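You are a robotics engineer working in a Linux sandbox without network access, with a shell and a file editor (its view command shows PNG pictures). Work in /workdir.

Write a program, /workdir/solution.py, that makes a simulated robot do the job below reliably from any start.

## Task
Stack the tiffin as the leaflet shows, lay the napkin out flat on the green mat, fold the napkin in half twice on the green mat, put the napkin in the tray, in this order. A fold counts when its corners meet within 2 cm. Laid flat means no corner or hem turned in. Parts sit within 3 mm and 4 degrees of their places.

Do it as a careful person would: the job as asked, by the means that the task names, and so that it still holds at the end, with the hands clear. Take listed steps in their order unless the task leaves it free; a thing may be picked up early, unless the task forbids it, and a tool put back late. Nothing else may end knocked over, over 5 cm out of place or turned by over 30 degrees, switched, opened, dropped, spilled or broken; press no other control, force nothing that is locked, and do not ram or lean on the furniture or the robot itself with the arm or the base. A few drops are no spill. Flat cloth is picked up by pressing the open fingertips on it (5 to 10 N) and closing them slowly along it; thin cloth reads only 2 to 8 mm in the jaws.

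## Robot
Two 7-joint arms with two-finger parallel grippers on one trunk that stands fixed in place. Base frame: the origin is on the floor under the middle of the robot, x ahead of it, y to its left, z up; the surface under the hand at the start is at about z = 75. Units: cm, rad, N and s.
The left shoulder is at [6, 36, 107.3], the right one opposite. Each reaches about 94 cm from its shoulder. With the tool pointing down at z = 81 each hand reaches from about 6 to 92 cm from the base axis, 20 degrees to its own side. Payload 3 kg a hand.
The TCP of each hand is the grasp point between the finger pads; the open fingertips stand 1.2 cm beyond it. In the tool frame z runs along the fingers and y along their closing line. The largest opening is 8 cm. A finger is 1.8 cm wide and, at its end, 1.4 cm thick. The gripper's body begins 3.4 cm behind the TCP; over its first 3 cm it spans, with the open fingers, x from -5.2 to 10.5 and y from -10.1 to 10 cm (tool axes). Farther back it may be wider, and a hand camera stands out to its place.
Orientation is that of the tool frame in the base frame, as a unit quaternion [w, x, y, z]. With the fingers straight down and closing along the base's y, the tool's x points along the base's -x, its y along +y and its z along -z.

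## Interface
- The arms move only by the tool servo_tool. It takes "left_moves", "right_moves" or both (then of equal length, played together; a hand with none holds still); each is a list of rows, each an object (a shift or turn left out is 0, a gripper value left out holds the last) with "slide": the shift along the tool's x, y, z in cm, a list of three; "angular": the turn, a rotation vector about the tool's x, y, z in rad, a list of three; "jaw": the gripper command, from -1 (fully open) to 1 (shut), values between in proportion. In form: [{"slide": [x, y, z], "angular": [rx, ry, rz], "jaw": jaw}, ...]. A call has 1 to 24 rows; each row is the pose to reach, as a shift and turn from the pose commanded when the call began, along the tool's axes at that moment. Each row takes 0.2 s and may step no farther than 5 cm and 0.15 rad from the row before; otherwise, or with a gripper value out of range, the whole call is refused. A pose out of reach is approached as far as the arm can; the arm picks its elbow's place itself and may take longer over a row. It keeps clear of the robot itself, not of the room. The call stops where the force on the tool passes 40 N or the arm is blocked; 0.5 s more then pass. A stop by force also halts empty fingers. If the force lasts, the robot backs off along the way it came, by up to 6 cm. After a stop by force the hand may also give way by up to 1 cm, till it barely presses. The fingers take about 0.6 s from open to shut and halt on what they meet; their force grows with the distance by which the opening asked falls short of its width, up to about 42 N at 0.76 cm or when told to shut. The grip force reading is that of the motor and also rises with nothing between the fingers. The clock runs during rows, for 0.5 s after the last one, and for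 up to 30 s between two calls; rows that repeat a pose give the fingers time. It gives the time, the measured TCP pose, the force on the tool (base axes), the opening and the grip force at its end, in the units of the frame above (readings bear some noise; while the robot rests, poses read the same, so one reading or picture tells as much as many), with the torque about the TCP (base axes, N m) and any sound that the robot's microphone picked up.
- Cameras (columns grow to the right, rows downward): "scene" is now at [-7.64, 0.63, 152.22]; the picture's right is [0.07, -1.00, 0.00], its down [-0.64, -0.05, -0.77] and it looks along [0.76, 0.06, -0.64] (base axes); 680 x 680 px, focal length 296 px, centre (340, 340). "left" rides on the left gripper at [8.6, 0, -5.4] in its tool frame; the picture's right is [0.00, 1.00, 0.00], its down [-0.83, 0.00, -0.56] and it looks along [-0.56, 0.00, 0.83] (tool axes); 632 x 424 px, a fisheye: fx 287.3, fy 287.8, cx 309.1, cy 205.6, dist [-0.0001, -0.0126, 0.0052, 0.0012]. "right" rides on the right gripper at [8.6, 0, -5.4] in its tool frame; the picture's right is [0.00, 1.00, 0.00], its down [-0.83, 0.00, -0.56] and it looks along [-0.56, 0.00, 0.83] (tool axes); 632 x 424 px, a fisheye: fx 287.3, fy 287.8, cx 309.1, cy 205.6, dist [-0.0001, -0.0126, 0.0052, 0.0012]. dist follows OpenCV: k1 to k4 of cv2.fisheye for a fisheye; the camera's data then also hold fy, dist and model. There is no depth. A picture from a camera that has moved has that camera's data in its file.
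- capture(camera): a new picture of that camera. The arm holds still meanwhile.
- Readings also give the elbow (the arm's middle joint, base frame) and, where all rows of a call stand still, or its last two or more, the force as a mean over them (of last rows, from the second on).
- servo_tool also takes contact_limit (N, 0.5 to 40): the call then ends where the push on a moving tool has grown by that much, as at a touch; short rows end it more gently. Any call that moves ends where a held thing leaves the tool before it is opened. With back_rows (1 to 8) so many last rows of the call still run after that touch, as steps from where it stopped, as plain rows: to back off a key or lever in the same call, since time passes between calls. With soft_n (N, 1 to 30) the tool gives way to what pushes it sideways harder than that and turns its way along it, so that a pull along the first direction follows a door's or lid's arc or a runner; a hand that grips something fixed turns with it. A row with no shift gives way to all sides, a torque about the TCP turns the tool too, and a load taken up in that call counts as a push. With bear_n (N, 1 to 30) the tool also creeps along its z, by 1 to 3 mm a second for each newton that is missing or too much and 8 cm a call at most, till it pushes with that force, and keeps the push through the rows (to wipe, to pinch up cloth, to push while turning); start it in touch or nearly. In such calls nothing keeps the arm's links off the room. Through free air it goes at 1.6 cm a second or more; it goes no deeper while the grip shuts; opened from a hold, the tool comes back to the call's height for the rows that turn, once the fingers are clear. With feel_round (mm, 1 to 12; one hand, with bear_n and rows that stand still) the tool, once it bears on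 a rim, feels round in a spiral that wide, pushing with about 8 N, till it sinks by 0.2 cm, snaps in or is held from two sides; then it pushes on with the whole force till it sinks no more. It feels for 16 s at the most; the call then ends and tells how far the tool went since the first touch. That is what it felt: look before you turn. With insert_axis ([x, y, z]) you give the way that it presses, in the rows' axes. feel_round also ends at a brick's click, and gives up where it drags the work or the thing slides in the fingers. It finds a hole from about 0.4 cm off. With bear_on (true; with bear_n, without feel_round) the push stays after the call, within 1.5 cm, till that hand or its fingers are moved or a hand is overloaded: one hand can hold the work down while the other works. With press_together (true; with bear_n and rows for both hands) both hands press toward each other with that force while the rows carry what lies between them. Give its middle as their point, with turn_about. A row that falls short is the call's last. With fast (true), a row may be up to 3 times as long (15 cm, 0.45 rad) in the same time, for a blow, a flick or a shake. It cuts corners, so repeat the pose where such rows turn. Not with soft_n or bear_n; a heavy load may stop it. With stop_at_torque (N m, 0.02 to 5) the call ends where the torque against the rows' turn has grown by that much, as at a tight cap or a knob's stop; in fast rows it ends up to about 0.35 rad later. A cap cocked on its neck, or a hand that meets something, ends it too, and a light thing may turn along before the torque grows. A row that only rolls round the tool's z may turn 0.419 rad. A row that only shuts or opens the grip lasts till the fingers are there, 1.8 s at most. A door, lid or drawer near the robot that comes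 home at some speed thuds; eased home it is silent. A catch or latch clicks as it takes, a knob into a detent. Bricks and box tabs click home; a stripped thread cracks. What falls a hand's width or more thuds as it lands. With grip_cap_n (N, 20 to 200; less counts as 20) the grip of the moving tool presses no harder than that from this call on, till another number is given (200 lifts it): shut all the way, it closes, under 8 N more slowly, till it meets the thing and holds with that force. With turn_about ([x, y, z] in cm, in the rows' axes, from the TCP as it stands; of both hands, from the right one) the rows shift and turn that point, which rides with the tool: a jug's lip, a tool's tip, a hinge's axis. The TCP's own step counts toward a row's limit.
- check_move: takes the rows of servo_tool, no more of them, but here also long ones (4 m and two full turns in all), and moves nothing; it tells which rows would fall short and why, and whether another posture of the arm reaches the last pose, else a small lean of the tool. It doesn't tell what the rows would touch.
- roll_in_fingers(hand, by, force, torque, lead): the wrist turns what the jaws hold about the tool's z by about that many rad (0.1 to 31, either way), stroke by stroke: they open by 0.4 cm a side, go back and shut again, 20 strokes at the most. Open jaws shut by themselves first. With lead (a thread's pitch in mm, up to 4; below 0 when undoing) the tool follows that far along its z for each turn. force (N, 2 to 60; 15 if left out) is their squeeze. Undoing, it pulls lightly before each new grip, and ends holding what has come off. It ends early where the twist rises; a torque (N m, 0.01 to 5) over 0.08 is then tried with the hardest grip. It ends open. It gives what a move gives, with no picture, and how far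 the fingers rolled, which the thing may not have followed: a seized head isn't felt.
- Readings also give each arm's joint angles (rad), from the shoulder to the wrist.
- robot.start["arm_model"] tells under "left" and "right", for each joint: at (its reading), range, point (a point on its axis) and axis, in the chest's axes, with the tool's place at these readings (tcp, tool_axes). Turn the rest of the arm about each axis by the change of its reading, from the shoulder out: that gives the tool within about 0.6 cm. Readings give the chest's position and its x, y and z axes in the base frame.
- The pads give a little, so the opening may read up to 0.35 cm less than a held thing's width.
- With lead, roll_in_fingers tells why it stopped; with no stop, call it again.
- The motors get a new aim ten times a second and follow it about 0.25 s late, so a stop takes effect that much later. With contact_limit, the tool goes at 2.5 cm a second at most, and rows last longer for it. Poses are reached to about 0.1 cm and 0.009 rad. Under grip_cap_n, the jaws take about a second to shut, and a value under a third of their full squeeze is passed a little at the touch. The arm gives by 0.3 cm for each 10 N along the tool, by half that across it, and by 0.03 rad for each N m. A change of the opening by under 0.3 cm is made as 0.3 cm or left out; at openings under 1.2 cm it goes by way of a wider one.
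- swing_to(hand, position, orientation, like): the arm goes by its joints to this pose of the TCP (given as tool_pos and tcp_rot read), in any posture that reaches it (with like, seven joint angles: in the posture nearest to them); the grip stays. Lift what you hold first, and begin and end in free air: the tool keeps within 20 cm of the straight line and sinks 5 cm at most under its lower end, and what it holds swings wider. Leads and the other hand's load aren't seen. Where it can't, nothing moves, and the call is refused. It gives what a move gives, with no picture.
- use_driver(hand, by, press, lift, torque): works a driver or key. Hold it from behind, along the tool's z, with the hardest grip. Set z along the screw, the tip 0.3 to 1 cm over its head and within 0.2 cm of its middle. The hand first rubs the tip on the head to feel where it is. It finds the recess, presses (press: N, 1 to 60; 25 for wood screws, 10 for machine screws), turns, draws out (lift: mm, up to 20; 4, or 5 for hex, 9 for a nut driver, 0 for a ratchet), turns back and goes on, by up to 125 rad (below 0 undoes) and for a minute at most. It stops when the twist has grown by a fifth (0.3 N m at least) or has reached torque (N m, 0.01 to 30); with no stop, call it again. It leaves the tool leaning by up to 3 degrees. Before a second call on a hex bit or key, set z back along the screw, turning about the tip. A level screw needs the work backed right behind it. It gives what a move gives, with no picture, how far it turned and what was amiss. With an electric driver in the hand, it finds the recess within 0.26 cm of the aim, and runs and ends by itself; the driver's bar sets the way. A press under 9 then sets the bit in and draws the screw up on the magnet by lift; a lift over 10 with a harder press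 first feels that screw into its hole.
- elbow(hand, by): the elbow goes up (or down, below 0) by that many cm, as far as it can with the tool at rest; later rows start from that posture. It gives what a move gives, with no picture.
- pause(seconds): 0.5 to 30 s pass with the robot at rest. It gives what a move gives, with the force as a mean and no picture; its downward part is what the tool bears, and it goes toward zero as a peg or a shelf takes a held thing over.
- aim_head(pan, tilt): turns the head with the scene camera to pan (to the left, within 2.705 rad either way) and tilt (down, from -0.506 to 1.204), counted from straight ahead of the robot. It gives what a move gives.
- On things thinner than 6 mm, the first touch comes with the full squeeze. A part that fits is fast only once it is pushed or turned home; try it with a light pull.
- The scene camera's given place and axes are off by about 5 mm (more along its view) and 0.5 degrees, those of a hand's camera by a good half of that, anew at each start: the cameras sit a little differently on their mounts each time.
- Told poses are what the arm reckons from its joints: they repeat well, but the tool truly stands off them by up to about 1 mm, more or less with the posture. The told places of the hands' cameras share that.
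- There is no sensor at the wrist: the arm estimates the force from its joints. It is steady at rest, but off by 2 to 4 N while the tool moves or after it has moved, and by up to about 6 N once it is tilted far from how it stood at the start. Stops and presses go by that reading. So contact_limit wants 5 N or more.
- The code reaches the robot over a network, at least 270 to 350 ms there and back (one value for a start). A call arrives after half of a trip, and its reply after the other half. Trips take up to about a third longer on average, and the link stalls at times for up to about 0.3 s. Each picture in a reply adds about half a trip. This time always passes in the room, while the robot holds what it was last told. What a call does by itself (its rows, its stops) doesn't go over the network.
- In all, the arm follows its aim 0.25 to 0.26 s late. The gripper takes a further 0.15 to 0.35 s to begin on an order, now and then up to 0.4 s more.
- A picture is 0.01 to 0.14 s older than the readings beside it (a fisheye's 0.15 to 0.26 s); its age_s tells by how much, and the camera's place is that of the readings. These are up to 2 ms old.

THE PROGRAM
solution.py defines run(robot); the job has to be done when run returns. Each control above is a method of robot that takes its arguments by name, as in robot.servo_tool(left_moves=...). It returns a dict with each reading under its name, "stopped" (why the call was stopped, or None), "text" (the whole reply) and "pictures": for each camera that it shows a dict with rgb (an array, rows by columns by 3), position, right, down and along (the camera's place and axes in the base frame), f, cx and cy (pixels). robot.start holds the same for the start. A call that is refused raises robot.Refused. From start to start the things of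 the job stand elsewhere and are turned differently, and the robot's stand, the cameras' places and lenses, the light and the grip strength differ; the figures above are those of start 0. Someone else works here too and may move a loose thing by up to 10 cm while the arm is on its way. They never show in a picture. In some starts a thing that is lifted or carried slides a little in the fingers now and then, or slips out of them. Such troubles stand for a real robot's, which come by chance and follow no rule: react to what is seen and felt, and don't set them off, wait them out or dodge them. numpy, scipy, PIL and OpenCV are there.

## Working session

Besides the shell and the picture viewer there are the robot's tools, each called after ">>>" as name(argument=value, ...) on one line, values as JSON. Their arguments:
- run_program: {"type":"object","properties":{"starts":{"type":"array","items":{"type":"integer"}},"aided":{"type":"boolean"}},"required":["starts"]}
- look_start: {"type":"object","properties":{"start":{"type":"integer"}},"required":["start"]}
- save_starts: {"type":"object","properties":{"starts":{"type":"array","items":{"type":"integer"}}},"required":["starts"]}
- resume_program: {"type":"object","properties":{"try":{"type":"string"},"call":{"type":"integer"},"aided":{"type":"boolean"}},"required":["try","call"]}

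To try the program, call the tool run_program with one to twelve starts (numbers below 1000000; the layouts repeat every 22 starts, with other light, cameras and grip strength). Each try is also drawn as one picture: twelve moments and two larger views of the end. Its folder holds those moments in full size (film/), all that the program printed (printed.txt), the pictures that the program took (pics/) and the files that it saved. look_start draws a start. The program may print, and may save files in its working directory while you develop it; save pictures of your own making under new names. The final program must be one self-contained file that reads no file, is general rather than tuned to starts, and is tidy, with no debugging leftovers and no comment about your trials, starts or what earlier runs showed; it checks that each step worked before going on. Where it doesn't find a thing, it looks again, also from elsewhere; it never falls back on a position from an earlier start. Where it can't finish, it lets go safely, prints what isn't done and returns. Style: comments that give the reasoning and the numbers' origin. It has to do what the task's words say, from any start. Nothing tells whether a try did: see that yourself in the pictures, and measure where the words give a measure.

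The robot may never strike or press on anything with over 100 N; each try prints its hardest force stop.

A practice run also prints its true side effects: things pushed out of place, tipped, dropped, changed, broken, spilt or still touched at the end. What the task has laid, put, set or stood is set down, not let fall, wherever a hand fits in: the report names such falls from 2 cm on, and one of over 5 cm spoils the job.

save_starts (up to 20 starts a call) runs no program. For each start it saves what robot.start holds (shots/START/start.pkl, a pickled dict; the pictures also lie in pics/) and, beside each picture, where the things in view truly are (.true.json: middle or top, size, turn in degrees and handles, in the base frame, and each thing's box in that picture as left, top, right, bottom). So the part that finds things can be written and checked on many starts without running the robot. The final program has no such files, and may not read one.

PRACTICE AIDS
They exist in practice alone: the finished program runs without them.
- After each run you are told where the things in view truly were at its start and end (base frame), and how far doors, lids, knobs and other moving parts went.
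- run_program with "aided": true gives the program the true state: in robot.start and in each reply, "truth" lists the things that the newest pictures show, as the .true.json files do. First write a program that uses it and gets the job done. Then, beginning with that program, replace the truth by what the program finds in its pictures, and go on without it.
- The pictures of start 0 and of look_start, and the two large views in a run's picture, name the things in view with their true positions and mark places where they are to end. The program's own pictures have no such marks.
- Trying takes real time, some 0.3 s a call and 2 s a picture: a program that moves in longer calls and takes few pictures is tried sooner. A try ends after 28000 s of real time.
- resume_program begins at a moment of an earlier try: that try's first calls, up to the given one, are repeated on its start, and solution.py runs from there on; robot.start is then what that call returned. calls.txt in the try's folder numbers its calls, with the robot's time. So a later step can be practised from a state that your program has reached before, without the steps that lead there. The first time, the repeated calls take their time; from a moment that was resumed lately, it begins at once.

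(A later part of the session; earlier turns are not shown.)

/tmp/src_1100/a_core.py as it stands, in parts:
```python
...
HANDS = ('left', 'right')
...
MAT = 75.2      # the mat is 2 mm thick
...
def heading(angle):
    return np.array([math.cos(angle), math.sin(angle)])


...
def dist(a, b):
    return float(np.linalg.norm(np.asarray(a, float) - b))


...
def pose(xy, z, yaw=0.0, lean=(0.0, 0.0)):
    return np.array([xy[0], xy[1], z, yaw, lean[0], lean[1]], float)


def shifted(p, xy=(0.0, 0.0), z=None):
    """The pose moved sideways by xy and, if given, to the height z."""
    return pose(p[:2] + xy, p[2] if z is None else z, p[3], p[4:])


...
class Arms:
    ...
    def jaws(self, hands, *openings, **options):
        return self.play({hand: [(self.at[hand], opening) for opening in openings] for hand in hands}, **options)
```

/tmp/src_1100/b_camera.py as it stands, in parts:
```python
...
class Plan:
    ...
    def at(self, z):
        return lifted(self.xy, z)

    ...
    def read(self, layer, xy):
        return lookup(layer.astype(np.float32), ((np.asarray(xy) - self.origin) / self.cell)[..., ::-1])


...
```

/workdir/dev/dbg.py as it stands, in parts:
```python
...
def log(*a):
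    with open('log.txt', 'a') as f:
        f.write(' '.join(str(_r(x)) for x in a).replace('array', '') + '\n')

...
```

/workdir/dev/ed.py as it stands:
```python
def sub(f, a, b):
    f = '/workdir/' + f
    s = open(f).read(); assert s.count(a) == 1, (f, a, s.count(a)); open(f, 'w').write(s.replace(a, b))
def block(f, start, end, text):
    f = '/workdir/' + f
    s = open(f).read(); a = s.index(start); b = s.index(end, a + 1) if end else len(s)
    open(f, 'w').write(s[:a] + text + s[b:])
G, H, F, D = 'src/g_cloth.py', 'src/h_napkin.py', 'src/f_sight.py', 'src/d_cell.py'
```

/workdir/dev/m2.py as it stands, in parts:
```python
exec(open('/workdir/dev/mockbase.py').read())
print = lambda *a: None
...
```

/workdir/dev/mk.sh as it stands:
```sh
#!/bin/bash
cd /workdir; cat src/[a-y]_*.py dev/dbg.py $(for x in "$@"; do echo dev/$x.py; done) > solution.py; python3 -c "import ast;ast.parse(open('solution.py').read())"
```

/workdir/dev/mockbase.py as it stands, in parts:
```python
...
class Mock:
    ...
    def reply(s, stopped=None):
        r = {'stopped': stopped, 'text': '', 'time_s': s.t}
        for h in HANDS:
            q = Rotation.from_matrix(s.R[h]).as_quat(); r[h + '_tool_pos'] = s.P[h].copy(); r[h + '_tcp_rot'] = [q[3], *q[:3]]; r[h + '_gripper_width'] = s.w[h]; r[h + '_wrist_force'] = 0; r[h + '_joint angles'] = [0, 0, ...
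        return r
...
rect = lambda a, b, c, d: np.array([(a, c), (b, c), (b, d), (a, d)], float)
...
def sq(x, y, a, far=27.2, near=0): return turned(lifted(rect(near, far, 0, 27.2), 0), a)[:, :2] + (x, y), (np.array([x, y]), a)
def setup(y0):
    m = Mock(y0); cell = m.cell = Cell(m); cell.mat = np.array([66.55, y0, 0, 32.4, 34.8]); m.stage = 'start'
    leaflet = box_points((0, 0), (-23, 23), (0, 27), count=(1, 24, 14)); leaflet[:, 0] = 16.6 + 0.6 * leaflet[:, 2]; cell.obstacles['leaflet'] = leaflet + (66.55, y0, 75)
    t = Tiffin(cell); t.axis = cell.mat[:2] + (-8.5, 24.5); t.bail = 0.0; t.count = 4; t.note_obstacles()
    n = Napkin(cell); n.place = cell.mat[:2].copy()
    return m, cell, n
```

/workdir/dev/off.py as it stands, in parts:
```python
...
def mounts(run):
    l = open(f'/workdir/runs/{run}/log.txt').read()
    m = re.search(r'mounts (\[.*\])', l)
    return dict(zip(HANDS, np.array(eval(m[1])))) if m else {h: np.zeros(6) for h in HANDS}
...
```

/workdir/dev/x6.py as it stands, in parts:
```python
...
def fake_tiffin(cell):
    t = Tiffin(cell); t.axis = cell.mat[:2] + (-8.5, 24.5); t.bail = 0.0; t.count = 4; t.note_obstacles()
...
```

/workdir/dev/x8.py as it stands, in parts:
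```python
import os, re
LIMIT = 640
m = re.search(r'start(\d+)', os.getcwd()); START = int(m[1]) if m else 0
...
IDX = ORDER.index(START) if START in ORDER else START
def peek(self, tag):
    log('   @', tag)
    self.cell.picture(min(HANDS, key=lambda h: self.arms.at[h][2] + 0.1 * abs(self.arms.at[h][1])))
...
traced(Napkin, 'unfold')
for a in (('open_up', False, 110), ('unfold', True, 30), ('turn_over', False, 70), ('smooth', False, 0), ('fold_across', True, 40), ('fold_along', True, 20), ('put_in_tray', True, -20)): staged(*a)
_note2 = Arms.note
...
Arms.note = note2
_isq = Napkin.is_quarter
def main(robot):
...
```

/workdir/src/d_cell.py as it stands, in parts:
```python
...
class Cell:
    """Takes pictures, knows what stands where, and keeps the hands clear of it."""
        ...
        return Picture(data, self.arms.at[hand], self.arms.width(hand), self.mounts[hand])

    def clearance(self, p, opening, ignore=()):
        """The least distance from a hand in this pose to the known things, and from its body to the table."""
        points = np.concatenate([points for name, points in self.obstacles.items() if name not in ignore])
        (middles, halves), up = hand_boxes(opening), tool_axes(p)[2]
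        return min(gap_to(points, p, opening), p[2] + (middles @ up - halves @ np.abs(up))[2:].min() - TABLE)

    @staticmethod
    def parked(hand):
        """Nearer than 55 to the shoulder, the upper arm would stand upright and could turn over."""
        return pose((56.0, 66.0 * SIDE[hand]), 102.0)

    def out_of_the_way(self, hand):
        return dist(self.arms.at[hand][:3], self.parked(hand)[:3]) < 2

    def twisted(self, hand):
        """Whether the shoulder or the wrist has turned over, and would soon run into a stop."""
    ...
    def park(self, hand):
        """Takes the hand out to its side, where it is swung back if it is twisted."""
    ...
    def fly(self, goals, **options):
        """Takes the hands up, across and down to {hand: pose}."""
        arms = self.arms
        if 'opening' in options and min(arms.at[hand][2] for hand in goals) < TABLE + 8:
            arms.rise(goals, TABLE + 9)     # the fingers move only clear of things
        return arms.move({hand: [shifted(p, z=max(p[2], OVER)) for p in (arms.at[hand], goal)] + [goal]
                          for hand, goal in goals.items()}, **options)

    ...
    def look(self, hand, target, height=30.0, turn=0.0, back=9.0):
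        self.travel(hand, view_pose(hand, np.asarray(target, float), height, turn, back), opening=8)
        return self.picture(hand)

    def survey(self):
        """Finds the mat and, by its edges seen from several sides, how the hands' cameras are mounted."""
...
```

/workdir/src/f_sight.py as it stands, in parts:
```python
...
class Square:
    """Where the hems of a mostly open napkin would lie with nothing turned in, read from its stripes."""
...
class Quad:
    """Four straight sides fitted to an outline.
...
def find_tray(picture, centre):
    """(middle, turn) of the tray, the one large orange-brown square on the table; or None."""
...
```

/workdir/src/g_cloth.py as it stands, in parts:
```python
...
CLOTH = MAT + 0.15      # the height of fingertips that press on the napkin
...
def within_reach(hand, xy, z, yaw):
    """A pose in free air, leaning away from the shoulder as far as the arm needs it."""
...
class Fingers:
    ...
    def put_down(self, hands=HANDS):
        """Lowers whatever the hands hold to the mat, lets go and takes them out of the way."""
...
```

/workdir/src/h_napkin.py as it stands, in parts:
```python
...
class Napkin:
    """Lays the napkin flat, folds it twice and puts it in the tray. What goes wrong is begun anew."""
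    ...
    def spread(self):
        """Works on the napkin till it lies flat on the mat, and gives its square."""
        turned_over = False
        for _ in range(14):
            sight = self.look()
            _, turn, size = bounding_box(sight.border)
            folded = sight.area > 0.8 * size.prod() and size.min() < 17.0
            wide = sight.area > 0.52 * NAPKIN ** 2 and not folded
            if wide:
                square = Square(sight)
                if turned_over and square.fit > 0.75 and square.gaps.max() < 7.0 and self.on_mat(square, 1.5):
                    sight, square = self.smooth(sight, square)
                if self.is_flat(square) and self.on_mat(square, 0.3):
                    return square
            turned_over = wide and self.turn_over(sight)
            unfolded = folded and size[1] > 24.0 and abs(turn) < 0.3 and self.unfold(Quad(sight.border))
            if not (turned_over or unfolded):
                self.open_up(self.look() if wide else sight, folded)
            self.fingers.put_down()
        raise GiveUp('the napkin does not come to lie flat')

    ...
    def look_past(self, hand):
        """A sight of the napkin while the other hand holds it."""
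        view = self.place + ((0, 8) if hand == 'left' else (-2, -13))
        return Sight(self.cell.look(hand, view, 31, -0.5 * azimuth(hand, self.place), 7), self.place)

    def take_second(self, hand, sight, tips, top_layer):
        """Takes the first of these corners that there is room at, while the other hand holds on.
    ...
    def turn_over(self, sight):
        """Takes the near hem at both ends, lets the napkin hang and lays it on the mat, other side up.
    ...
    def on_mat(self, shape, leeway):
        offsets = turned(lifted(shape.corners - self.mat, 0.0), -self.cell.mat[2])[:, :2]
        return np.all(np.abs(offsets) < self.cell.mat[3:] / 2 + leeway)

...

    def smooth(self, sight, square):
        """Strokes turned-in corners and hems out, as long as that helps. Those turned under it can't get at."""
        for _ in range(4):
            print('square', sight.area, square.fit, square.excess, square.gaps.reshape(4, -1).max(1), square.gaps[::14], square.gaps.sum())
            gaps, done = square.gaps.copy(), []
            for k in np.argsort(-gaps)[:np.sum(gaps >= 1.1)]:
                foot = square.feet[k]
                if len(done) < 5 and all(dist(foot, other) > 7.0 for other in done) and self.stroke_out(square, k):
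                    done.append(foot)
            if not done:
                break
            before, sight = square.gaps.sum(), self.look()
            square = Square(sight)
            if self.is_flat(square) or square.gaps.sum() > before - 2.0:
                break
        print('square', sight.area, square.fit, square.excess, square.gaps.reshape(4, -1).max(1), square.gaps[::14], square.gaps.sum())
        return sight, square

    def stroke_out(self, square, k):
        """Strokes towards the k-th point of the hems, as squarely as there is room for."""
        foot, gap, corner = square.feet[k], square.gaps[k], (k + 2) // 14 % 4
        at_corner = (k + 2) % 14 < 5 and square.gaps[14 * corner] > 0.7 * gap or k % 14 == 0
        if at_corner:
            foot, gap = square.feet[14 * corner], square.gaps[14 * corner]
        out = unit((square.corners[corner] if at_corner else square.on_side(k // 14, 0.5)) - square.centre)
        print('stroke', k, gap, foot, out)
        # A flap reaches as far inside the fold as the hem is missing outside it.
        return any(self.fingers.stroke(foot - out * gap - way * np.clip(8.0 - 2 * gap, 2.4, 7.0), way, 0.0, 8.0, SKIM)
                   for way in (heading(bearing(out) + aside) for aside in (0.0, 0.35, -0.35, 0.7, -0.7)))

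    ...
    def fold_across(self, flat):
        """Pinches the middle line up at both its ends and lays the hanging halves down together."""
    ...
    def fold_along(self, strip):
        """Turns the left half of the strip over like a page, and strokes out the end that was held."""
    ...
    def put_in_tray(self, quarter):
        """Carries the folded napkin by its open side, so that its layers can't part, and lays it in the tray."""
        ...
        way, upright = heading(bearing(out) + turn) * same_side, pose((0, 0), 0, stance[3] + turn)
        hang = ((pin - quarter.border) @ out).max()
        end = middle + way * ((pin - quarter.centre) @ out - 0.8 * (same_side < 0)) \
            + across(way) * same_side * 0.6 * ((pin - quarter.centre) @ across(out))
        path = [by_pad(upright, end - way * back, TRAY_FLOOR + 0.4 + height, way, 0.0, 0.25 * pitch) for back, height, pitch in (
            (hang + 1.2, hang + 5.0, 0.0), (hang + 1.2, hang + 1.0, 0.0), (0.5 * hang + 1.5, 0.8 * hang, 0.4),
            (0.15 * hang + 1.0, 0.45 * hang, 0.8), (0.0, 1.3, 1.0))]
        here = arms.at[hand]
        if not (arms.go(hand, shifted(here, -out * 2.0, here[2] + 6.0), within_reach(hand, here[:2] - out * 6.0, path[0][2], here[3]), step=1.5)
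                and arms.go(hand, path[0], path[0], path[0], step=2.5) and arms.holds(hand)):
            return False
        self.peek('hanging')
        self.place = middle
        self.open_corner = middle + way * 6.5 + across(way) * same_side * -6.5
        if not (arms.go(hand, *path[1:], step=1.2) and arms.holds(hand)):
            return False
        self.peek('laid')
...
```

```bash
cd /workdir; cat > dev/m4.py <<'E'
exec(open('/workdir/dev/mockbase.py').read())
print = lambda *a: None
for y0 in (2.5, -7.5, 12.5, 22.5):
    m, cell, n = setup(y0)
    m.poly, m.square = sq(52.5, y0 - 14, -0.15, 24)
    n.find_tray()
    m.poly, m.square = sq(51.2, y0 - 15.1, 0); s = n.look(); Q = Square(s)
    m.stage = 'home'; _print('home', n.turn_over(s)); n.fingers.put_down()
    m.stage = 'skew'; m.poly, m.square = sq(56, y0 - 6, -0.5, 20); n.place = m.poly.mean(0); _print('skew', n.turn_over(n.look())); n.fingers.put_down()
    for v in ((4.5, -1), (4.5, 1), (0, 1)):
        n.CARRY = v; m.poly = rect(64.7, 78.0, n.lane - 13.6, n.lane - 0.6); n.place = m.poly.mean(0); q = Quad(n.look().border)
        m.stage = 'tray%s' % (v,); t = m.t; _print(n.put_in_tray(q), round(m.t - t))
    for k, v in m.worst.items(): _print('   ', k, v)
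    m.worst = {}; m.stage = 'open'
    cell.fly({'left': pose((75.5, y0 + 9.5), MAT + 3, 1.1, heading(1.1) * -0.12)}); cell.arms.jaws(['left'], 0); cell.park('right')
    m.poly = np.array([(74, y0 + 9), (56, y0 - 5), (72, y0 - 19)]); n.place = m.poly.mean(0); s = n.look_past('right')
    tips = sorted((tip for tip in s.tips() if tip.out[0] < -0.6), key=lambda tip: -tip.place @ heading(2.6))
    _print(len(tips), n.take_second('right', s, tips, True), cell.arms.at['right'].round(2))
    for k, v in m.worst.items(): _print('   ', k, v)
E
dev/mk.sh x6 x8; time python3 dev/m4.py
```

```text
home True
skew False
False 56
False 51
False 53
    ('home', 'left', 'clear') (np.float64(-0.0), array([80.08, 12.5 , 76.73,  1.57,  0.35,  0.  ]))
    ('home', 'right', 'clear') (np.float64(-0.0), array([ 80.08, -10.5 ,  76.73,   1.57,   0.35,  -0.  ]))
    ('tray(4.5, -1)', 'right', 'clear') (np.float64(-0.2), array([ 57.88, -23.68,  78.23,  -0.3 ,   0.07,   0.24]))
1 True [58.36 -1.07 76.39  0.65 -0.   -0.  ]
    ('open', 'left', 'clear') (np.float64(-0.28), array([75.5 , 12.  , 78.2 ,  1.1 , -0.05, -0.11]))
    ('open', 'hands') (np.float64(-0.07), array([75.5 , 12.  , 97.  ,  1.1 , -0.05, -0.11]), array([69.78, -5.71, 99.94,  0.83, -0.14, -0.15]))
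home True
skew False
False 56
False 52
False 53
    ('home', 'left', 'clear') (np.float64(-0.0), array([80.08,  2.5 , 76.73,  1.57,  0.35, -0.  ]))
    ('home', 'right', 'clear') (np.float64(-0.0), array([ 80.08, -20.5 ,  76.73,   1.57,   0.35,   0.  ]))
    ('tray(4.5, -1)', 'right', 'clear') (np.float64(-0.14), array([ 57.89, -33.61,  78.23,  -0.3 ,   0.07,   0.24]))
1 True [ 58.28 -11.15  76.39   0.67  -0.     0.  ]
    ('open', 'left', 'clear') (np.float64(-0.28), array([75.5 ,  2.  , 78.2 ,  1.1 , -0.05, -0.11]))
    ('open', 'hands') (np.float64(-0.0), array([75.5 ,  2.  , 97.  ,  1.1 , -0.05, -0.11]), array([ 70.  , -15.98,  99.94,   0.79,  -0.15,  -0.15]))
home True
skew False
False 57
False 51
False 53
    ('home', 'left', 'clear') (np.float64(-0.0), array([80.08, 22.5 , 76.73,  1.57,  0.35, -0.  ]))
    ('home', 'right', 'clear') (np.float64(-0.0), array([80.08, -0.5 , 76.73,  1.57,  0.35, -0.  ]))
    ('tray(4.5, -1)', 'right', 'clear') (np.float64(-0.2), array([ 57.85, -13.65,  78.23,  -0.3 ,   0.07,   0.24]))
1 True [58.16  8.81 76.39  0.66 -0.   -0.  ]
    ('open', 'left', 'clear') (np.float64(-0.28), array([75.5 , 22.  , 78.2 ,  1.1 , -0.05, -0.11]))
home True
skew False
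False 62
False 56
False 59
    ('home', 'right', 'stretch') (71.45, array([80.09,  9.09, 76.73,  1.57,  0.35,  0.28]))
    ('home', 'right', 'clear') (np.float64(0.03), array([80.09,  9.09, 76.73,  1.57,  0.35,  0.28]))
    ('home', 'left', 'clear') (np.float64(-0.0), array([80.08, 32.5 , 76.73,  1.57,  0.35,  0.  ]))
    ('tray(4.5, -1)', 'right', 'stretch') (71.17, array([69.43, 13.99, 82.49,  0.03, -0.  ,  0.07]))
    ('tray(4.5, -1)', 'right', 'clear') (np.float64(-0.21), array([57.83, -3.64, 78.23, -0.3 ,  0.07,  0.24]))
    ('tray(4.5, 1)', 'right', 'stretch') (71.17, array([69.43, 13.99, 82.49,  0.03, -0.  ,  0.07]))
1 True [58.19 18.74 76.39  0.65 -0.   -0.  ]
    ('open', 'left', 'clear') (np.float64(-0.28), array([75.5 , 32.  , 78.2 ,  1.1 , -0.05, -0.11]))
real	0m11.087s
user	0m10.674s
sys	0m1.096s
```

```bash
cd /workdir; cat > /tmp/e.py <<'E'
import sys; sys.path.insert(0,'/workdir/dev')
from ed import *
sub(H, "shifted(here, -out * 2.0, here[2] + 6.0), within_reach(", "within_reach(hand, here[:2] - out * 2.0, here[2] + 6.0, here[3]), within_reach(")
block(H, "    def smooth(", "    def stroke_out(", '''    def smooth(self, sight, square):
        """Strokes turned-in corners and hems out, each as long as that helps. Those turned under it can't get at."""
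        tried = []
        for _ in range(4):
            print('square', sight.area, square.fit, square.excess, square.gaps.reshape(4, -1).max(1), square.gaps[::14], square.gaps.sum())
            done = []
            for k in np.argsort(-square.gaps)[:np.sum(square.gaps >= self.LIMITS[0])]:
                foot, gap = square.feet[k], square.gaps[k]
                fresh = all(dist(foot, other) > 7.0 or gap < before - 0.8 for other, before in tried)
                if fresh and len(done) < 5 and all(dist(foot, other) > 7.0 for other, _ in done) and self.stroke_out(square, k):
                    done.append((foot, gap))
            if not done:
                break
            tried += done
            sight = self.look()
            square = Square(sight)
            if self.is_flat(square):
                break
        print('square', sight.area, square.fit, square.excess, square.gaps.reshape(4, -1).max(1), square.gaps[::14], square.gaps.sum())
        return sight, square

''')
block(H, "    @staticmethod\n    def is_flat(", "    def smooth(", '''    LIMITS = (1.2, 1.5)

    def is_flat(self, square):
        return square.gaps[::14].max() < self.LIMITS[0] and square.gaps.max() < self.LIMITS[1] and square.excess < 1.0 and square.fit > 0.88

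''')
sub(H, "self.is_flat(square) and self.on_mat(square, 0.3)", "self.is_flat(square) and self.on_mat(square, 0.5)")
block('dev/x8.py', "LIMIT = 640", "def peek(", '''LIMIT = 700
m = re.search(r'start(\\d+)', os.getcwd()); START = int(m[1]) if m else 0
ORDER = [133, 151, 116, 117, 119, 122, 110, 112, 113, 114, 115, 118]
IDX = ORDER.index(START) if START in ORDER else START
''')
block('dev/x8.py', "_isq = Napkin", None, '''Napkin.peek = lambda self, tag: peek(self, tag)
_fa = Napkin.fold_across
def main(robot):
    log('START', [(t['name'], t['centre']) for t in robot.start.get('truth', []) if t['name'] in ('tiffin leaflet', 'tray') and 'centre' in t])
    cell = Cell(robot)
    cell.survey()
    log('mat', cell.mat, 'mounts', [list(np.round(cell.mounts[h], 4)) for h in HANDS].__repr__().replace('np.float64', ''))
    fake_tiffin(cell)
    n = Napkin(cell)
    n.CARRY = [(4.5, -1), (4.5, 1), (0, 1)][IDX % 3]
    n.LIMITS = (1.9, 2.1)
    log('VARIANT', n.CARRY)
    n.find_tray()
    flat = n.spread()
    strip = n.fold_across(flat)
    if not strip:
        log('STRIP REJECTED'); strip = Quad(n.look(CLOTH + 0.3).border)
        if strip.lengths[1::2].max() > 15.5: return
    quarter = n.fold_along(strip)
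    if not quarter:
        log('QUARTER REJECTED'); quarter = Quad(n.look(CLOTH + 0.6).border)
        if quarter.lengths.max() > 16.5: return
    log('TRAY', n.put_in_tray(quarter))
    log('DONE', cell.arms.reply['time_s'])
''')
sub('dev/x8.py', "('open_up', False, 110), ('unfold', True, 30), ('turn_over', False, 70), ('smooth', False, 0), ('fold_across', True, 40), ('fold_along', True, 20), ('put_in_tray', True, -20)", "('open_up', False, 230), ('unfold', True, 30), ('turn_over', False, 140), ('smooth', False, 90), ('fold_across', False, 90), ('fold_along', False, 0), ('put_in_tray', True, -100)")
E
python3 /tmp/e.py; dev/mk.sh x6 x8; python3 dev/m4.py | grep -c .
```

```text
43
```

>>> run_program(starts=[133,151,116,117,119,122,110,112,113,114,115,118], aided=true)

```text
start 133: the program ran to its end; ended at 601 s after 243 calls; force stops 0; side effects: none; picture: runs/072_start133/film.png
truly, at the start (base frame, cm): rice tin middle [45.2, 27.4, 77.3], turned -92.0 degrees; dal tin middle [71.8, 16.8, 77.3], turned -92.0 degrees; stew tin middle [69.9, 31.5, 77.3], turned -76.0 degrees; tiffin lid middle [84.2, 28.3, 76.7], turned -78.0 degrees; napkin middle [84.4, -43.9, 76.7], its own corners [[83.0, -34.0, 75.3], [88.5, -40.8, 75.1], [91.6, -50.3, 75.1], [76.8, -43.1, 75.1]], 26% lying open; green mat top [66.6, -7.5, 75.2], turned 90.0 degrees; tray top [60.5, -39.4, 75.5], turned -93.0 degrees; tiffin carrier middle [58.7, 17.0, 82.0], turned -90.0 degrees; tray middle [60.5, -39.4, 76.4], turned -93.0 degrees; spice scoop middle [59.0, 48.0, 75.5], turned -20.0 degrees; salt cup middle [58.0, 56.5, 77.0], turned -90.0 degrees
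truly, at the end (base frame, cm): rice tin middle [45.2, 27.4, 77.3], turned -92.0 degrees; dal tin middle [71.8, 16.8, 77.3], turned -92.0 degrees; stew tin middle [69.9, 31.5, 77.3], turned -76.0 degrees; tiffin lid middle [84.2, 28.3, 76.7], turned -78.0 degrees; napkin middle [62.9, -39.6, 76.3], its own corners [[62.0, -29.6, 78.5], [61.2, -31.7, 75.7], [56.7, -35.6, 75.6], [54.8, -37.8, 76.4]], 32% lying open; green mat top [66.6, -7.5, 75.2], turned 90.0 degrees; tray top [60.5, -39.4, 75.5], turned -93.0 degrees; tray middle [60.5, -39.4, 76.4], turned -93.0 degrees; turmeric cup middle [58.0, 65.5, 77.0], turned -90.0 degrees; salt cup middle [58.0, 56.5, 77.0], turned -90.0 degrees; spice box lid middle [73.5, 59.0, 76.8], turned -90.0 degrees; spice scoop middle [59.0, 48.0, 75.5], turned -20.0 degrees; spice box middle [66.0, 82.5, 77.3], turned -90.0 degrees; cumin cup middle [67.0, 99.5, 77.0], turned -90.0 degrees; spice box leaflet middle [93.4, 82.5, 88.3], turned -90.0 degrees

start 151: the program ran to its end; ended at 520 s after 192 calls; force stops 1, the hardest at 40 N; side effects: none; picture: runs/072_start151/film.png
truly, at the start (base frame, cm): rice tin middle [54.1, 61.7, 77.3], turned -89.0 degrees; dal tin middle [72.5, 47.0, 77.3], turned -90.0 degrees; stew tin middle [66.6, 62.6, 77.3], turned -98.0 degrees; tiffin lid middle [79.9, 61.8, 76.7], turned -96.0 degrees; napkin middle [84.3, -13.9, 76.7], its own corners [[83.0, -4.0, 75.3], [88.5, -10.8, 75.1], [91.6, -20.3, 75.1], [76.8, -13.1, 75.1]], 26% lying open; green mat top [66.5, 22.5, 75.2], turned 90.0 degrees; tray top [54.8, -12.6, 75.5], turned -121.0 degrees; tiffin carrier middle [58.7, 47.0, 82.0], turned -90.0 degrees; tray middle [54.8, -12.6, 76.4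], turned -121.0 degrees
truly, at the end (base frame, cm): rice tin middle [54.1, 61.7, 77.3], turned -89.0 degrees; dal tin middle [72.5, 47.0, 77.3], turned -90.0 degrees; stew tin middle [66.6, 62.6, 77.3], turned -98.0 degrees; tiffin lid middle [79.9, 61.8, 76.7], turned -96.0 degrees; napkin middle [72.9, 23.0, 76.1], its own corners [[71.1, 38.3, 76.7], [65.3, 27.0, 75.3], [75.7, 7.6, 78.2], [64.3, 25.1, 76.1]], 32% lying open; green mat top [66.5, 22.5, 75.2], turned 90.0 degrees; tray top [54.8, -12.6, 75.5], turned -121.0 degrees; tiffin leaflet middle [93.1, 24.2, 88.3], turned -88.0 degrees; tiffin carrier middle [58.7, 47.0, 82.0], turned -90.0 degrees

start 116: the program ran to its end; ended at 455 s after 178 calls; force stops 0; side effects: none; picture: runs/072_start116/film.png
truly, at the start (base frame, cm): rice tin middle [54.4, 50.8, 77.3], turned -113.0 degrees; dal tin middle [72.6, 37.0, 77.3], turned -90.0 degrees; stew tin middle [68.7, 54.4, 77.3], turned -95.0 degrees; tiffin lid middle [86.0, 46.7, 76.7], turned -118.0 degrees; napkin middle [84.3, -23.9, 76.7], its own corners [[83.0, -14.0, 75.3], [88.5, -20.9, 75.1], [91.6, -30.3, 75.1], [76.7, -23.1, 75.1]], 26% lying open; green mat top [66.5, 12.5, 75.2], turned 90.0 degrees; tray top [58.6, -17.7, 75.5], turned -87.0 degrees; tiffin carrier middle [58.7, 37.0, 82.0], turned -90.0 degrees; tray middle [58.6, -17.7, 76.4], turned -87.0 degrees; tiffin leaflet middle [92.9, 15.7, 88.3], turned -88.0 degrees
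truly, at the end (base frame, cm): rice tin middle [54.4, 50.8, 77.3], turned -113.0 degrees; dal tin middle [72.6, 37.0, 77.3], turned -90.0 degrees; stew tin middle [68.7, 54.4, 77.3], turned -95.0 degrees; tiffin lid middle [86.0, 46.7, 76.7], turned -118.0 degrees; napkin middle [70.9, 2.4, 75.5], its own corners [[65.9, -5.3, 76.4], [65.4, -6.0, 76.6], [64.5, -3.0, 76.1], [64.9, -2.6, 75.4]], 28% lying open; green mat top [66.5, 12.5, 75.2], turned 90.0 degrees; tray top [58.6, -17.7, 75.5], turned -87.0 degrees; tray middle [58.6, -17.7, 76.4], turned -87.0 degrees; spice scoop middle [59.1, 68.0, 75.5], turned -20.0 degrees; salt cup middle [58.1, 76.5, 77.0], turned -90.0 degrees; turmeric cup middle [58.1, 85.5, 77.0], turned -90.0 degrees; spice box lid middle [73.5, 79.0, 76.8], turned -90.0 degrees; tiffin carrier middle [58.7, 37.0, 82.0], turned -90.0 degrees

start 117: the program ran to its end; ended at 445 s after 180 calls; force stops 0; side effects: none; picture: runs/072_start117/film.png
truly, at the start (base frame, cm): rice tin middle [54.2, 51.7, 77.3], turned -97.0 degrees; dal tin middle [72.5, 37.0, 77.3], turned -90.0 degrees; stew tin middle [68.6, 53.9, 77.3], turned -72.0 degrees; tiffin lid middle [84.0, 49.1, 76.7], turned -97.0 degrees; napkin middle [84.3, -23.9, 76.7], its own corners [[83.0, -14.0, 75.3], [88.5, -20.8, 75.1], [91.6, -30.3, 75.1], [76.8, -23.1, 75.1]], 26% lying open; green mat top [66.5, 12.5, 75.2], turned 90.0 degrees; tray top [52.4, -21.6, 75.5], turned -118.0 degrees; tray middle [52.4, -21.6, 76.4], turned -118.0 degrees; tiffin carrier middle [58.7, 37.0, 82.0], turned -90.0 degrees
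truly, at the end (base frame, cm): rice tin middle [54.2, 51.7, 77.3], turned -97.0 degrees; dal tin middle [72.5, 37.0, 77.3], turned -90.0 degrees; stew tin middle [68.6, 53.9, 77.3], turned -72.0 degrees; tiffin lid middle [84.0, 49.1, 76.7], turned -97.0 degrees; napkin middle [52.1, -21.9, 75.9], its own corners [[52.4, -12.6, 75.9], [52.0, -11.9, 75.6], [52.4, -13.9, 76.5], [51.3, -13.8, 75.8]], 27% lying open; green mat top [66.5, 12.5, 75.2], turned 90.0 degrees; tray top [52.5, -21.6, 75.5], turned -118.0 degrees; tray middle [52.5, -21.6, 76.4], turned -118.0 degrees; spice scoop middle [59.0, 68.0, 75.5], turned -20.0 degrees; salt cup middle [58.0, 76.5, 77.0], turned -90.0 degrees; turmeric cup middle [58.0, 85.5, 77.0], turned -90.0 degrees; spice box lid middle [73.5, 79.0, 76.8], turned -90.0 degrees; tiffin carrier middle [58.7, 37.0, 82.0], turned -90.0 degrees

start 119: the program ran to its end; ended at 607 s after 223 calls; force stops 2, the hardest at 40 N; side effects: none; picture: runs/072_start119/film.png
truly, at the start (base frame, cm): rice tin middle [54.0, 51.2, 77.3], turned -81.0 degrees; dal tin middle [71.9, 36.9, 77.3], turned -95.0 degrees; stew tin middle [67.6, 55.0, 77.3], turned -85.0 degrees; tiffin lid middle [86.3, 44.0, 76.7], turned -101.0 degrees; napkin middle [84.3, -23.9, 76.7], its own corners [[83.0, -14.0, 75.3], [88.5, -20.8, 75.1], [91.6, -30.3, 75.1], [76.8, -23.1, 75.1]], 26% lying open; green mat top [66.5, 12.5, 75.2], turned 90.0 degrees; tray top [60.3, -21.1, 75.5], turned -99.0 degrees; tray middle [60.3, -21.1, 76.4], turned -99.0 degrees; tiffin carrier middle [58.7, 37.0, 82.0], turned -90.0 degrees
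truly, at the end (base frame, cm): rice tin middle [54.0, 51.2, 77.3], turned -81.0 degrees; dal tin middle [71.9, 36.9, 77.3], turned -95.0 degrees; stew tin middle [67.6, 55.0, 77.3], turned -85.0 degrees; tiffin lid middle [86.3, 44.0, 76.7], turned -101.0 degrees; napkin middle [65.9, 8.7, 75.7], its own corners [[76.4, -4.2, 76.3], [77.2, 20.1, 77.2], [56.6, 9.7, 75.3], [53.4, -1.0, 75.3]], 67% lying open; green mat top [66.5, 12.5, 75.2], turned 90.0 degrees; tray top [60.3, -21.1, 75.5], turned -99.0 degrees; tiffin leaflet middle [93.7, 14.5, 88.3], turned -90.0 degrees; tiffin carrier middle [58.7, 37.0, 82.0], turned -90.0 degrees; tray middle [60.3, -21.1, 76.4], turned -99.0 degrees

start 122: the program ran to its end; ended at 642 s after 246 calls; force stops 0; side effects: none; picture: runs/072_start122/film.png
truly, at the start (base frame, cm): rice tin middle [45.5, 41.9, 77.3], turned -103.0 degrees; dal tin middle [72.0, 36.9, 77.3], turned -94.0 degrees; stew tin middle [65.0, 52.2, 77.3], turned -55.0 degrees; tiffin lid middle [85.8, 45.4, 76.7], turned -125.0 degrees; napkin middle [84.3, -23.9, 76.7], its own corners [[83.0, -14.0, 75.3], [88.5, -20.8, 75.1], [91.6, -30.3, 75.1], [76.8, -23.1, 75.1]], 26% lying open; green mat top [66.5, 12.5, 75.2], turned 90.0 degrees; tray top [57.9, -19.8, 75.5], turned -97.0 degrees; tiffin carrier middle [58.7, 37.0, 82.0], turned -90.0 degrees; tray middle [57.9, -19.8, 76.4], turned -97.0 degrees
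truly, at the end (base frame, cm): rice tin middle [45.5, 41.9, 77.3], turned -103.0 degrees; dal tin middle [72.0, 36.9, 77.3], turned -94.0 degrees; stew tin middle [65.0, 52.2, 77.3], turned -55.0 degrees; tiffin lid middle [85.8, 45.4, 76.7], turned -125.0 degrees; napkin middle [58.9, -20.6, 75.9], its own corners [[52.3, -22.4, 77.5], [51.2, -25.7, 76.4], [51.4, -25.7, 76.2], [53.2, -25.0, 75.6]], 27% lying open; green mat top [66.5, 12.5, 75.2], turned 90.0 degrees; tray top [57.9, -19.8, 75.5], turned -97.0 degrees; tray middle [57.9, -19.8, 76.4], turned -97.0 degrees; spice scoop middle [59.0, 68.0, 75.5], turned -20.0 degrees; salt cup middle [58.0, 76.5, 77.0], turned -90.0 degrees; turmeric cup middle [58.0, 85.5, 77.0], turned -90.0 degrees; spice box lid middle [73.5, 79.0, 76.8], turned -90.0 degrees; tiffin carrier middle [58.7, 37.0, 82.0], turned -90.0 degrees

start 110: the program ran to its end; ended at 587 s after 217 calls; force stops 1, the hardest at 40 N; side effects: none; picture: runs/072_start110/film.png
truly, at the start (base frame, cm): rice tin middle [54.9, 39.4, 77.3], turned -90.0 degrees; dal tin middle [72.2, 27.0, 77.3], turned -91.0 degrees; stew tin middle [66.4, 43.2, 77.3], turned -89.0 degrees; tiffin lid middle [85.0, 38.6, 76.7], turned -87.0 degrees; napkin middle [84.3, -33.9, 76.7], its own corners [[83.0, -24.0, 75.3], [88.5, -30.8, 75.1], [91.6, -40.3, 75.1], [76.8, -33.1, 75.1]], 26% lying open; green mat top [66.5, 2.5, 75.2], turned 90.0 degrees; tray top [56.5, -30.0, 75.5], turned -106.0 degrees; tiffin carrier middle [58.7, 27.0, 82.0], turned -90.0 degrees; tray middle [56.5, -30.0, 76.4], turned -106.0 degrees; spice scoop middle [59.0, 58.0, 75.5], turned -20.0 degrees
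truly, at the end (base frame, cm): rice tin middle [54.9, 39.4, 77.3], turned -90.0 degrees; dal tin middle [72.2, 27.0, 77.3], turned -91.0 degrees; stew tin middle [66.4, 43.2, 77.3], turned -89.0 degrees; tiffin lid middle [85.0, 38.6, 76.7], turned -87.0 degrees; napkin middle [65.3, 0.2, 75.4], its own corners [[52.7, -13.2, 76.6], [51.6, 13.5, 75.3], [77.8, 14.2, 75.3], [78.0, -12.1, 76.2]], 96% lying open; green mat top [66.5, 2.5, 75.2], turned 90.0 degrees; tray top [56.5, -30.0, 75.5], turned -106.0 degrees; salt cup middle [58.0, 66.5, 77.0], turned -90.0 degrees; turmeric cup middle [58.0, 75.5, 77.0], turned -90.0 degrees; spice scoop middle [59.0, 58.0, 75.5], turned -20.0 degrees; spice box lid middle [73.5, 69.0, 76.8], turned -90.0 degrees; tiffin leaflet middle [93.7, 4.5, 88.3], turned -90.0 degrees; tiffin carrier middle [58.7, 27.0, 82.0], turned -90.0 degrees; spice box middle [66.0, 92.5, 77.3], turned -90.0 degrees; tray middle [56.5, -30.0, 76.4], turned -106.0 degrees

start 112: the program ran to its end; ended at 503 s after 197 calls; force stops 2, the hardest at 40 N; side effects: none; picture: runs/072_start112/film.png
truly, at the start (base frame, cm): rice tin middle [56.4, 43.0, 77.3], turned -68.0 degrees; dal tin middle [72.5, 27.0, 77.3], turned -90.0 degrees; stew tin middle [70.7, 41.3, 77.3], turned -95.0 degrees; tiffin lid middle [84.5, 35.0, 76.7], turned -77.0 degrees; napkin middle [84.3, -33.9, 76.7], its own corners [[83.0, -24.0, 75.3], [88.5, -30.8, 75.1], [91.6, -40.3, 75.1], [76.8, -33.1, 75.1]], 26% lying open; green mat top [66.5, 2.5, 75.2], turned 90.0 degrees; tray top [59.4, -30.8, 75.5], turned -108.0 degrees; tiffin carrier middle [58.7, 27.0, 82.0], turned -90.0 degrees; tray middle [59.4, -30.8, 76.4],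 turned -108.0 degrees; spice scoop middle [59.0, 58.0, 75.5], turned -20.0 degrees
truly, at the end (base frame, cm): rice tin middle [56.4, 43.0, 77.3], turned -68.0 degrees; dal tin middle [72.5, 27.0, 77.3], turned -90.0 degrees; stew tin middle [70.7, 41.3, 77.3], turned -95.0 degrees; tiffin lid middle [84.5, 35.0, 76.7], turned -77.0 degrees; napkin middle [59.8, -30.4, 75.8], its own corners [[52.3, -34.5, 76.9], [52.7, -35.7, 76.3], [52.1, -35.4, 76.3], [53.3, -35.3, 75.9]], 26% lying open; green mat top [66.5, 2.5, 75.2], turned 90.0 degrees; tray top [59.4, -30.8, 75.5], turned -108.0 degrees; tray middle [59.4, -30.8, 76.4], turned -108.0 degrees; salt cup middle [58.0, 66.5, 77.0], turned -90.0 degrees; turmeric cup middle [58.0, 75.5, 77.0], turned -90.0 degrees; spice scoop middle [59.0, 58.0, 75.5], turned -20.0 degrees; spice box lid middle [73.5, 69.0, 76.8], turned -90.0 degrees; spice box middle [66.0, 92.5, 77.3], turned -90.0 degrees

start 113: the program ran to its end; ended at 679 s after 252 calls; force stops 2, the hardest at 40 N; side effects: none; picture: runs/072_start113/film.png
truly, at the start (base frame, cm): rice tin middle [53.2, 43.3, 77.3], turned -68.0 degrees; dal tin middle [71.3, 28.1, 77.3], turned -91.0 degrees; stew tin middle [69.2, 44.3, 77.3], turned -98.0 degrees; tiffin lid middle [86.0, 34.3, 76.7], turned -83.0 degrees; napkin middle [84.3, -33.9, 76.7], its own corners [[83.0, -24.0, 75.3], [88.5, -30.8, 75.1], [91.6, -40.3, 75.1], [76.8, -33.1, 75.1]], 26% lying open; green mat top [66.5, 2.5, 75.2], turned 90.0 degrees; tray top [59.9, -28.2, 75.5], turned -92.0 degrees; tiffin carrier middle [58.7, 27.0, 82.0], turned -90.0 degrees; tray middle [59.9, -28.2, 76.4], turned -92.0 degrees
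truly, at the end (base frame, cm): rice tin middle [53.2, 43.3, 77.3], turned -68.0 degrees; dal tin middle [71.3, 28.1, 77.3], turned -91.0 degrees; stew tin middle [69.2, 44.3, 77.3], turned -98.0 degrees; tiffin lid middle [86.0, 34.3, 76.7], turned -83.0 degrees; napkin middle [60.3, -27.9, 75.8], its own corners [[53.5, -32.8, 76.9], [53.6, -33.4, 76.8], [54.1, -33.8, 75.6], [55.0, -33.0, 75.6]], 26% lying open; green mat top [66.5, 2.5, 75.2], turned 90.0 degrees; tray top [59.9, -28.2, 75.5], turned -92.0 degrees; tray middle [59.9, -28.2, 76.4], turned -92.0 degrees; salt cup middle [58.0, 66.5, 77.0], turned -90.0 degrees; turmeric cup middle [58.0, 75.5, 77.0], turned -90.0 degrees; spice scoop middle [59.0, 58.0, 75.5], turned -20.0 degrees; spice box lid middle [73.5, 69.0, 76.8], turned -90.0 degrees; spice box middle [66.0, 92.5, 77.3], turned -90.0 degrees

start 114: the program ran to its end; ended at 619 s after 231 calls; force stops 0; side effects: none; picture: runs/072_start114/film.png
truly, at the start (base frame, cm): rice tin middle [56.5, 44.5, 77.3], turned -115.0 degrees; dal tin middle [72.6, 27.0, 77.3], turned -90.0 degrees; stew tin middle [70.0, 43.7, 77.3], turned -79.0 degrees; tiffin lid middle [85.9, 33.6, 76.7], turned -106.0 degrees; napkin middle [84.3, -33.9, 76.7], its own corners [[83.0, -24.0, 75.3], [88.5, -30.9, 75.1], [91.6, -40.3, 75.1], [76.7, -33.1, 75.1]], 26% lying open; green mat top [66.5, 2.5, 75.2], turned 90.0 degrees; tray top [54.6, -29.9, 75.5], turned -96.0 degrees; tiffin carrier middle [58.7, 27.0, 82.0], turned -90.0 degrees; tray middle [54.6, -29.9, 76.4], turned -96.0 degrees; tiffin leaflet middle [92.7, 3.2, 88.3], turned -91.0 degrees; spice scoop middle [59.1, 58.0, 75.5], turned -20.0 degrees
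truly, at the end (base frame, cm): rice tin middle [56.5, 44.5, 77.3], turned -115.0 degrees; dal tin middle [72.6, 27.0, 77.3], turned -90.0 degrees; stew tin middle [70.0, 43.7, 77.3], turned -79.0 degrees; tiffin lid middle [85.9, 33.6, 76.7], turned -106.0 degrees; napkin middle [55.3, -31.0, 76.0], its own corners [[50.8, -22.0, 76.4], [50.5, -21.9, 75.6], [52.1, -24.8, 76.9], [51.5, -24.4, 77.3]], 28% lying open; green mat top [66.5, 2.5, 75.2], turned 90.0 degrees; tray top [54.7, -29.9, 75.5], turned -96.0 degrees; tray middle [54.7, -29.9, 76.4], turned -96.0 degrees; salt cup middle [58.1, 66.5, 77.0], turned -90.0 degrees; turmeric cup middle [58.1, 75.5, 77.0], turned -90.0 degrees; spice scoop middle [59.1, 58.0, 75.5], turned -20.0 degrees; spice box lid middle [73.5, 69.0, 76.8], turned -90.0 degrees; spice box middle [66.0, 92.5, 77.3], turned -90.0 degrees

start 115: the program ran to its end; ended at 673 s after 258 calls; force stops 0; side effects: none; picture: runs/072_start115/film.png
truly, at the start (base frame, cm): rice tin middle [52.0, 44.4, 77.3], turned -82.0 degrees; dal tin middle [71.5, 28.4, 77.3], turned -91.0 degrees; stew tin middle [71.7, 40.2, 77.3], turned -88.0 degrees; tiffin lid middle [84.1, 31.9, 76.7], turned -94.0 degrees; napkin middle [84.3, -33.9, 76.7], its own corners [[83.0, -24.0, 75.3], [88.5, -30.8, 75.1], [91.6, -40.3, 75.1], [76.8, -33.1, 75.1]], 26% lying open; green mat top [66.5, 2.5, 75.2], turned 90.0 degrees; tray top [60.7, -29.5, 75.5], turned -99.0 degrees; tray middle [60.7, -29.5, 76.4], turned -99.0 degrees; tiffin carrier middle [58.7, 27.0, 82.0], turned -90.0 degrees; tiffin leaflet middle [92.6, 3.9, 88.3], turned -90.0 degrees; spice scoop middle [59.0, 58.0, 75.5], turned -20.0 degrees
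truly, at the end (base frame, cm): rice tin middle [52.0, 44.4, 77.3], turned -82.0 degrees; dal tin middle [71.5, 28.4, 77.3], turned -91.0 degrees; stew tin middle [71.7, 40.2, 77.3], turned -88.0 degrees; tiffin lid middle [84.1, 31.9, 76.7], turned -94.0 degrees; napkin middle [61.8, -28.2, 76.0], its own corners [[56.1, -35.0, 76.3], [56.3, -32.5, 76.5], [55.1, -33.9, 77.2], [55.0, -34.2, 76.3]], 26% lying open; green mat top [66.5, 2.5, 75.2], turned 90.0 degrees; tray top [60.7, -29.5, 75.5], turned -99.0 degrees; tray middle [60.7, -29.5, 76.4], turned -99.0 degrees; salt cup middle [58.0, 66.5, 77.0], turned -90.0 degrees; turmeric cup middle [58.0, 75.5, 77.0], turned -90.0 degrees; spice scoop middle [59.0, 58.0, 75.5], turned -20.0 degrees; spice box lid middle [73.5, 69.0, 76.8], turned -90.0 degrees; spice box middle [66.0, 92.5, 77.3], turned -90.0 degrees

start 118: the program ran to its end; ended at 491 s after 186 calls; force stops 0; side effects: none; picture: runs/072_start118/film.png
truly, at the start (base frame, cm): rice tin middle [56.4, 41.8, 77.3], turned -64.0 degrees; dal tin middle [71.3, 27.9, 77.3], turned -89.0 degrees; stew tin middle [71.3, 40.2, 77.3], turned -90.0 degrees; tiffin lid middle [85.7, 38.0, 76.7], turned -92.0 degrees; napkin middle [84.3, -33.9, 76.7], its own corners [[83.0, -24.0, 75.3], [88.5, -30.8, 75.1], [91.6, -40.3, 75.1], [76.8, -33.1, 75.1]], 26% lying open; green mat top [66.5, 2.5, 75.2], turned 90.0 degrees; tray top [61.4, -33.6, 75.5], turned -87.0 degrees; tiffin carrier middle [58.7, 27.0, 82.0], turned -90.0 degrees; tray middle [61.4, -33.6, 76.4], turned -87.0 degrees
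truly, at the end (base frame, cm): rice tin middle [56.4, 41.8, 77.3], turned -64.0 degrees; dal tin middle [71.3, 27.9, 77.3], turned -89.0 degrees; stew tin middle [71.3, 40.2, 77.3], turned -90.0 degrees; tiffin lid middle [85.7, 38.0, 76.7], turned -92.0 degrees; napkin middle [61.4, -33.4, 75.9], its own corners [[56.0, -40.1, 75.6], [55.4, -39.6, 75.6], [56.7, -40.8, 75.7], [56.4, -39.0, 77.5]], 26% lying open; green mat top [66.5, 2.5, 75.2], turned 90.0 degrees; tray top [61.4, -33.6, 75.5], turned -87.0 degrees; tray middle [61.4, -33.6, 76.4], turned -87.0 degrees; salt cup middle [58.0, 66.5, 77.0], turned -90.0 degrees; turmeric cup middle [58.0, 75.5, 77.0], turned -90.0 degrees; spice scoop middle [59.0, 58.0, 75.5], turned -20.0 degrees; spice box lid middle [73.5, 69.0, 76.8], turned -90.0 degrees; spice box middle [66.0, 92.5, 77.3], turned -90.0 degrees
```

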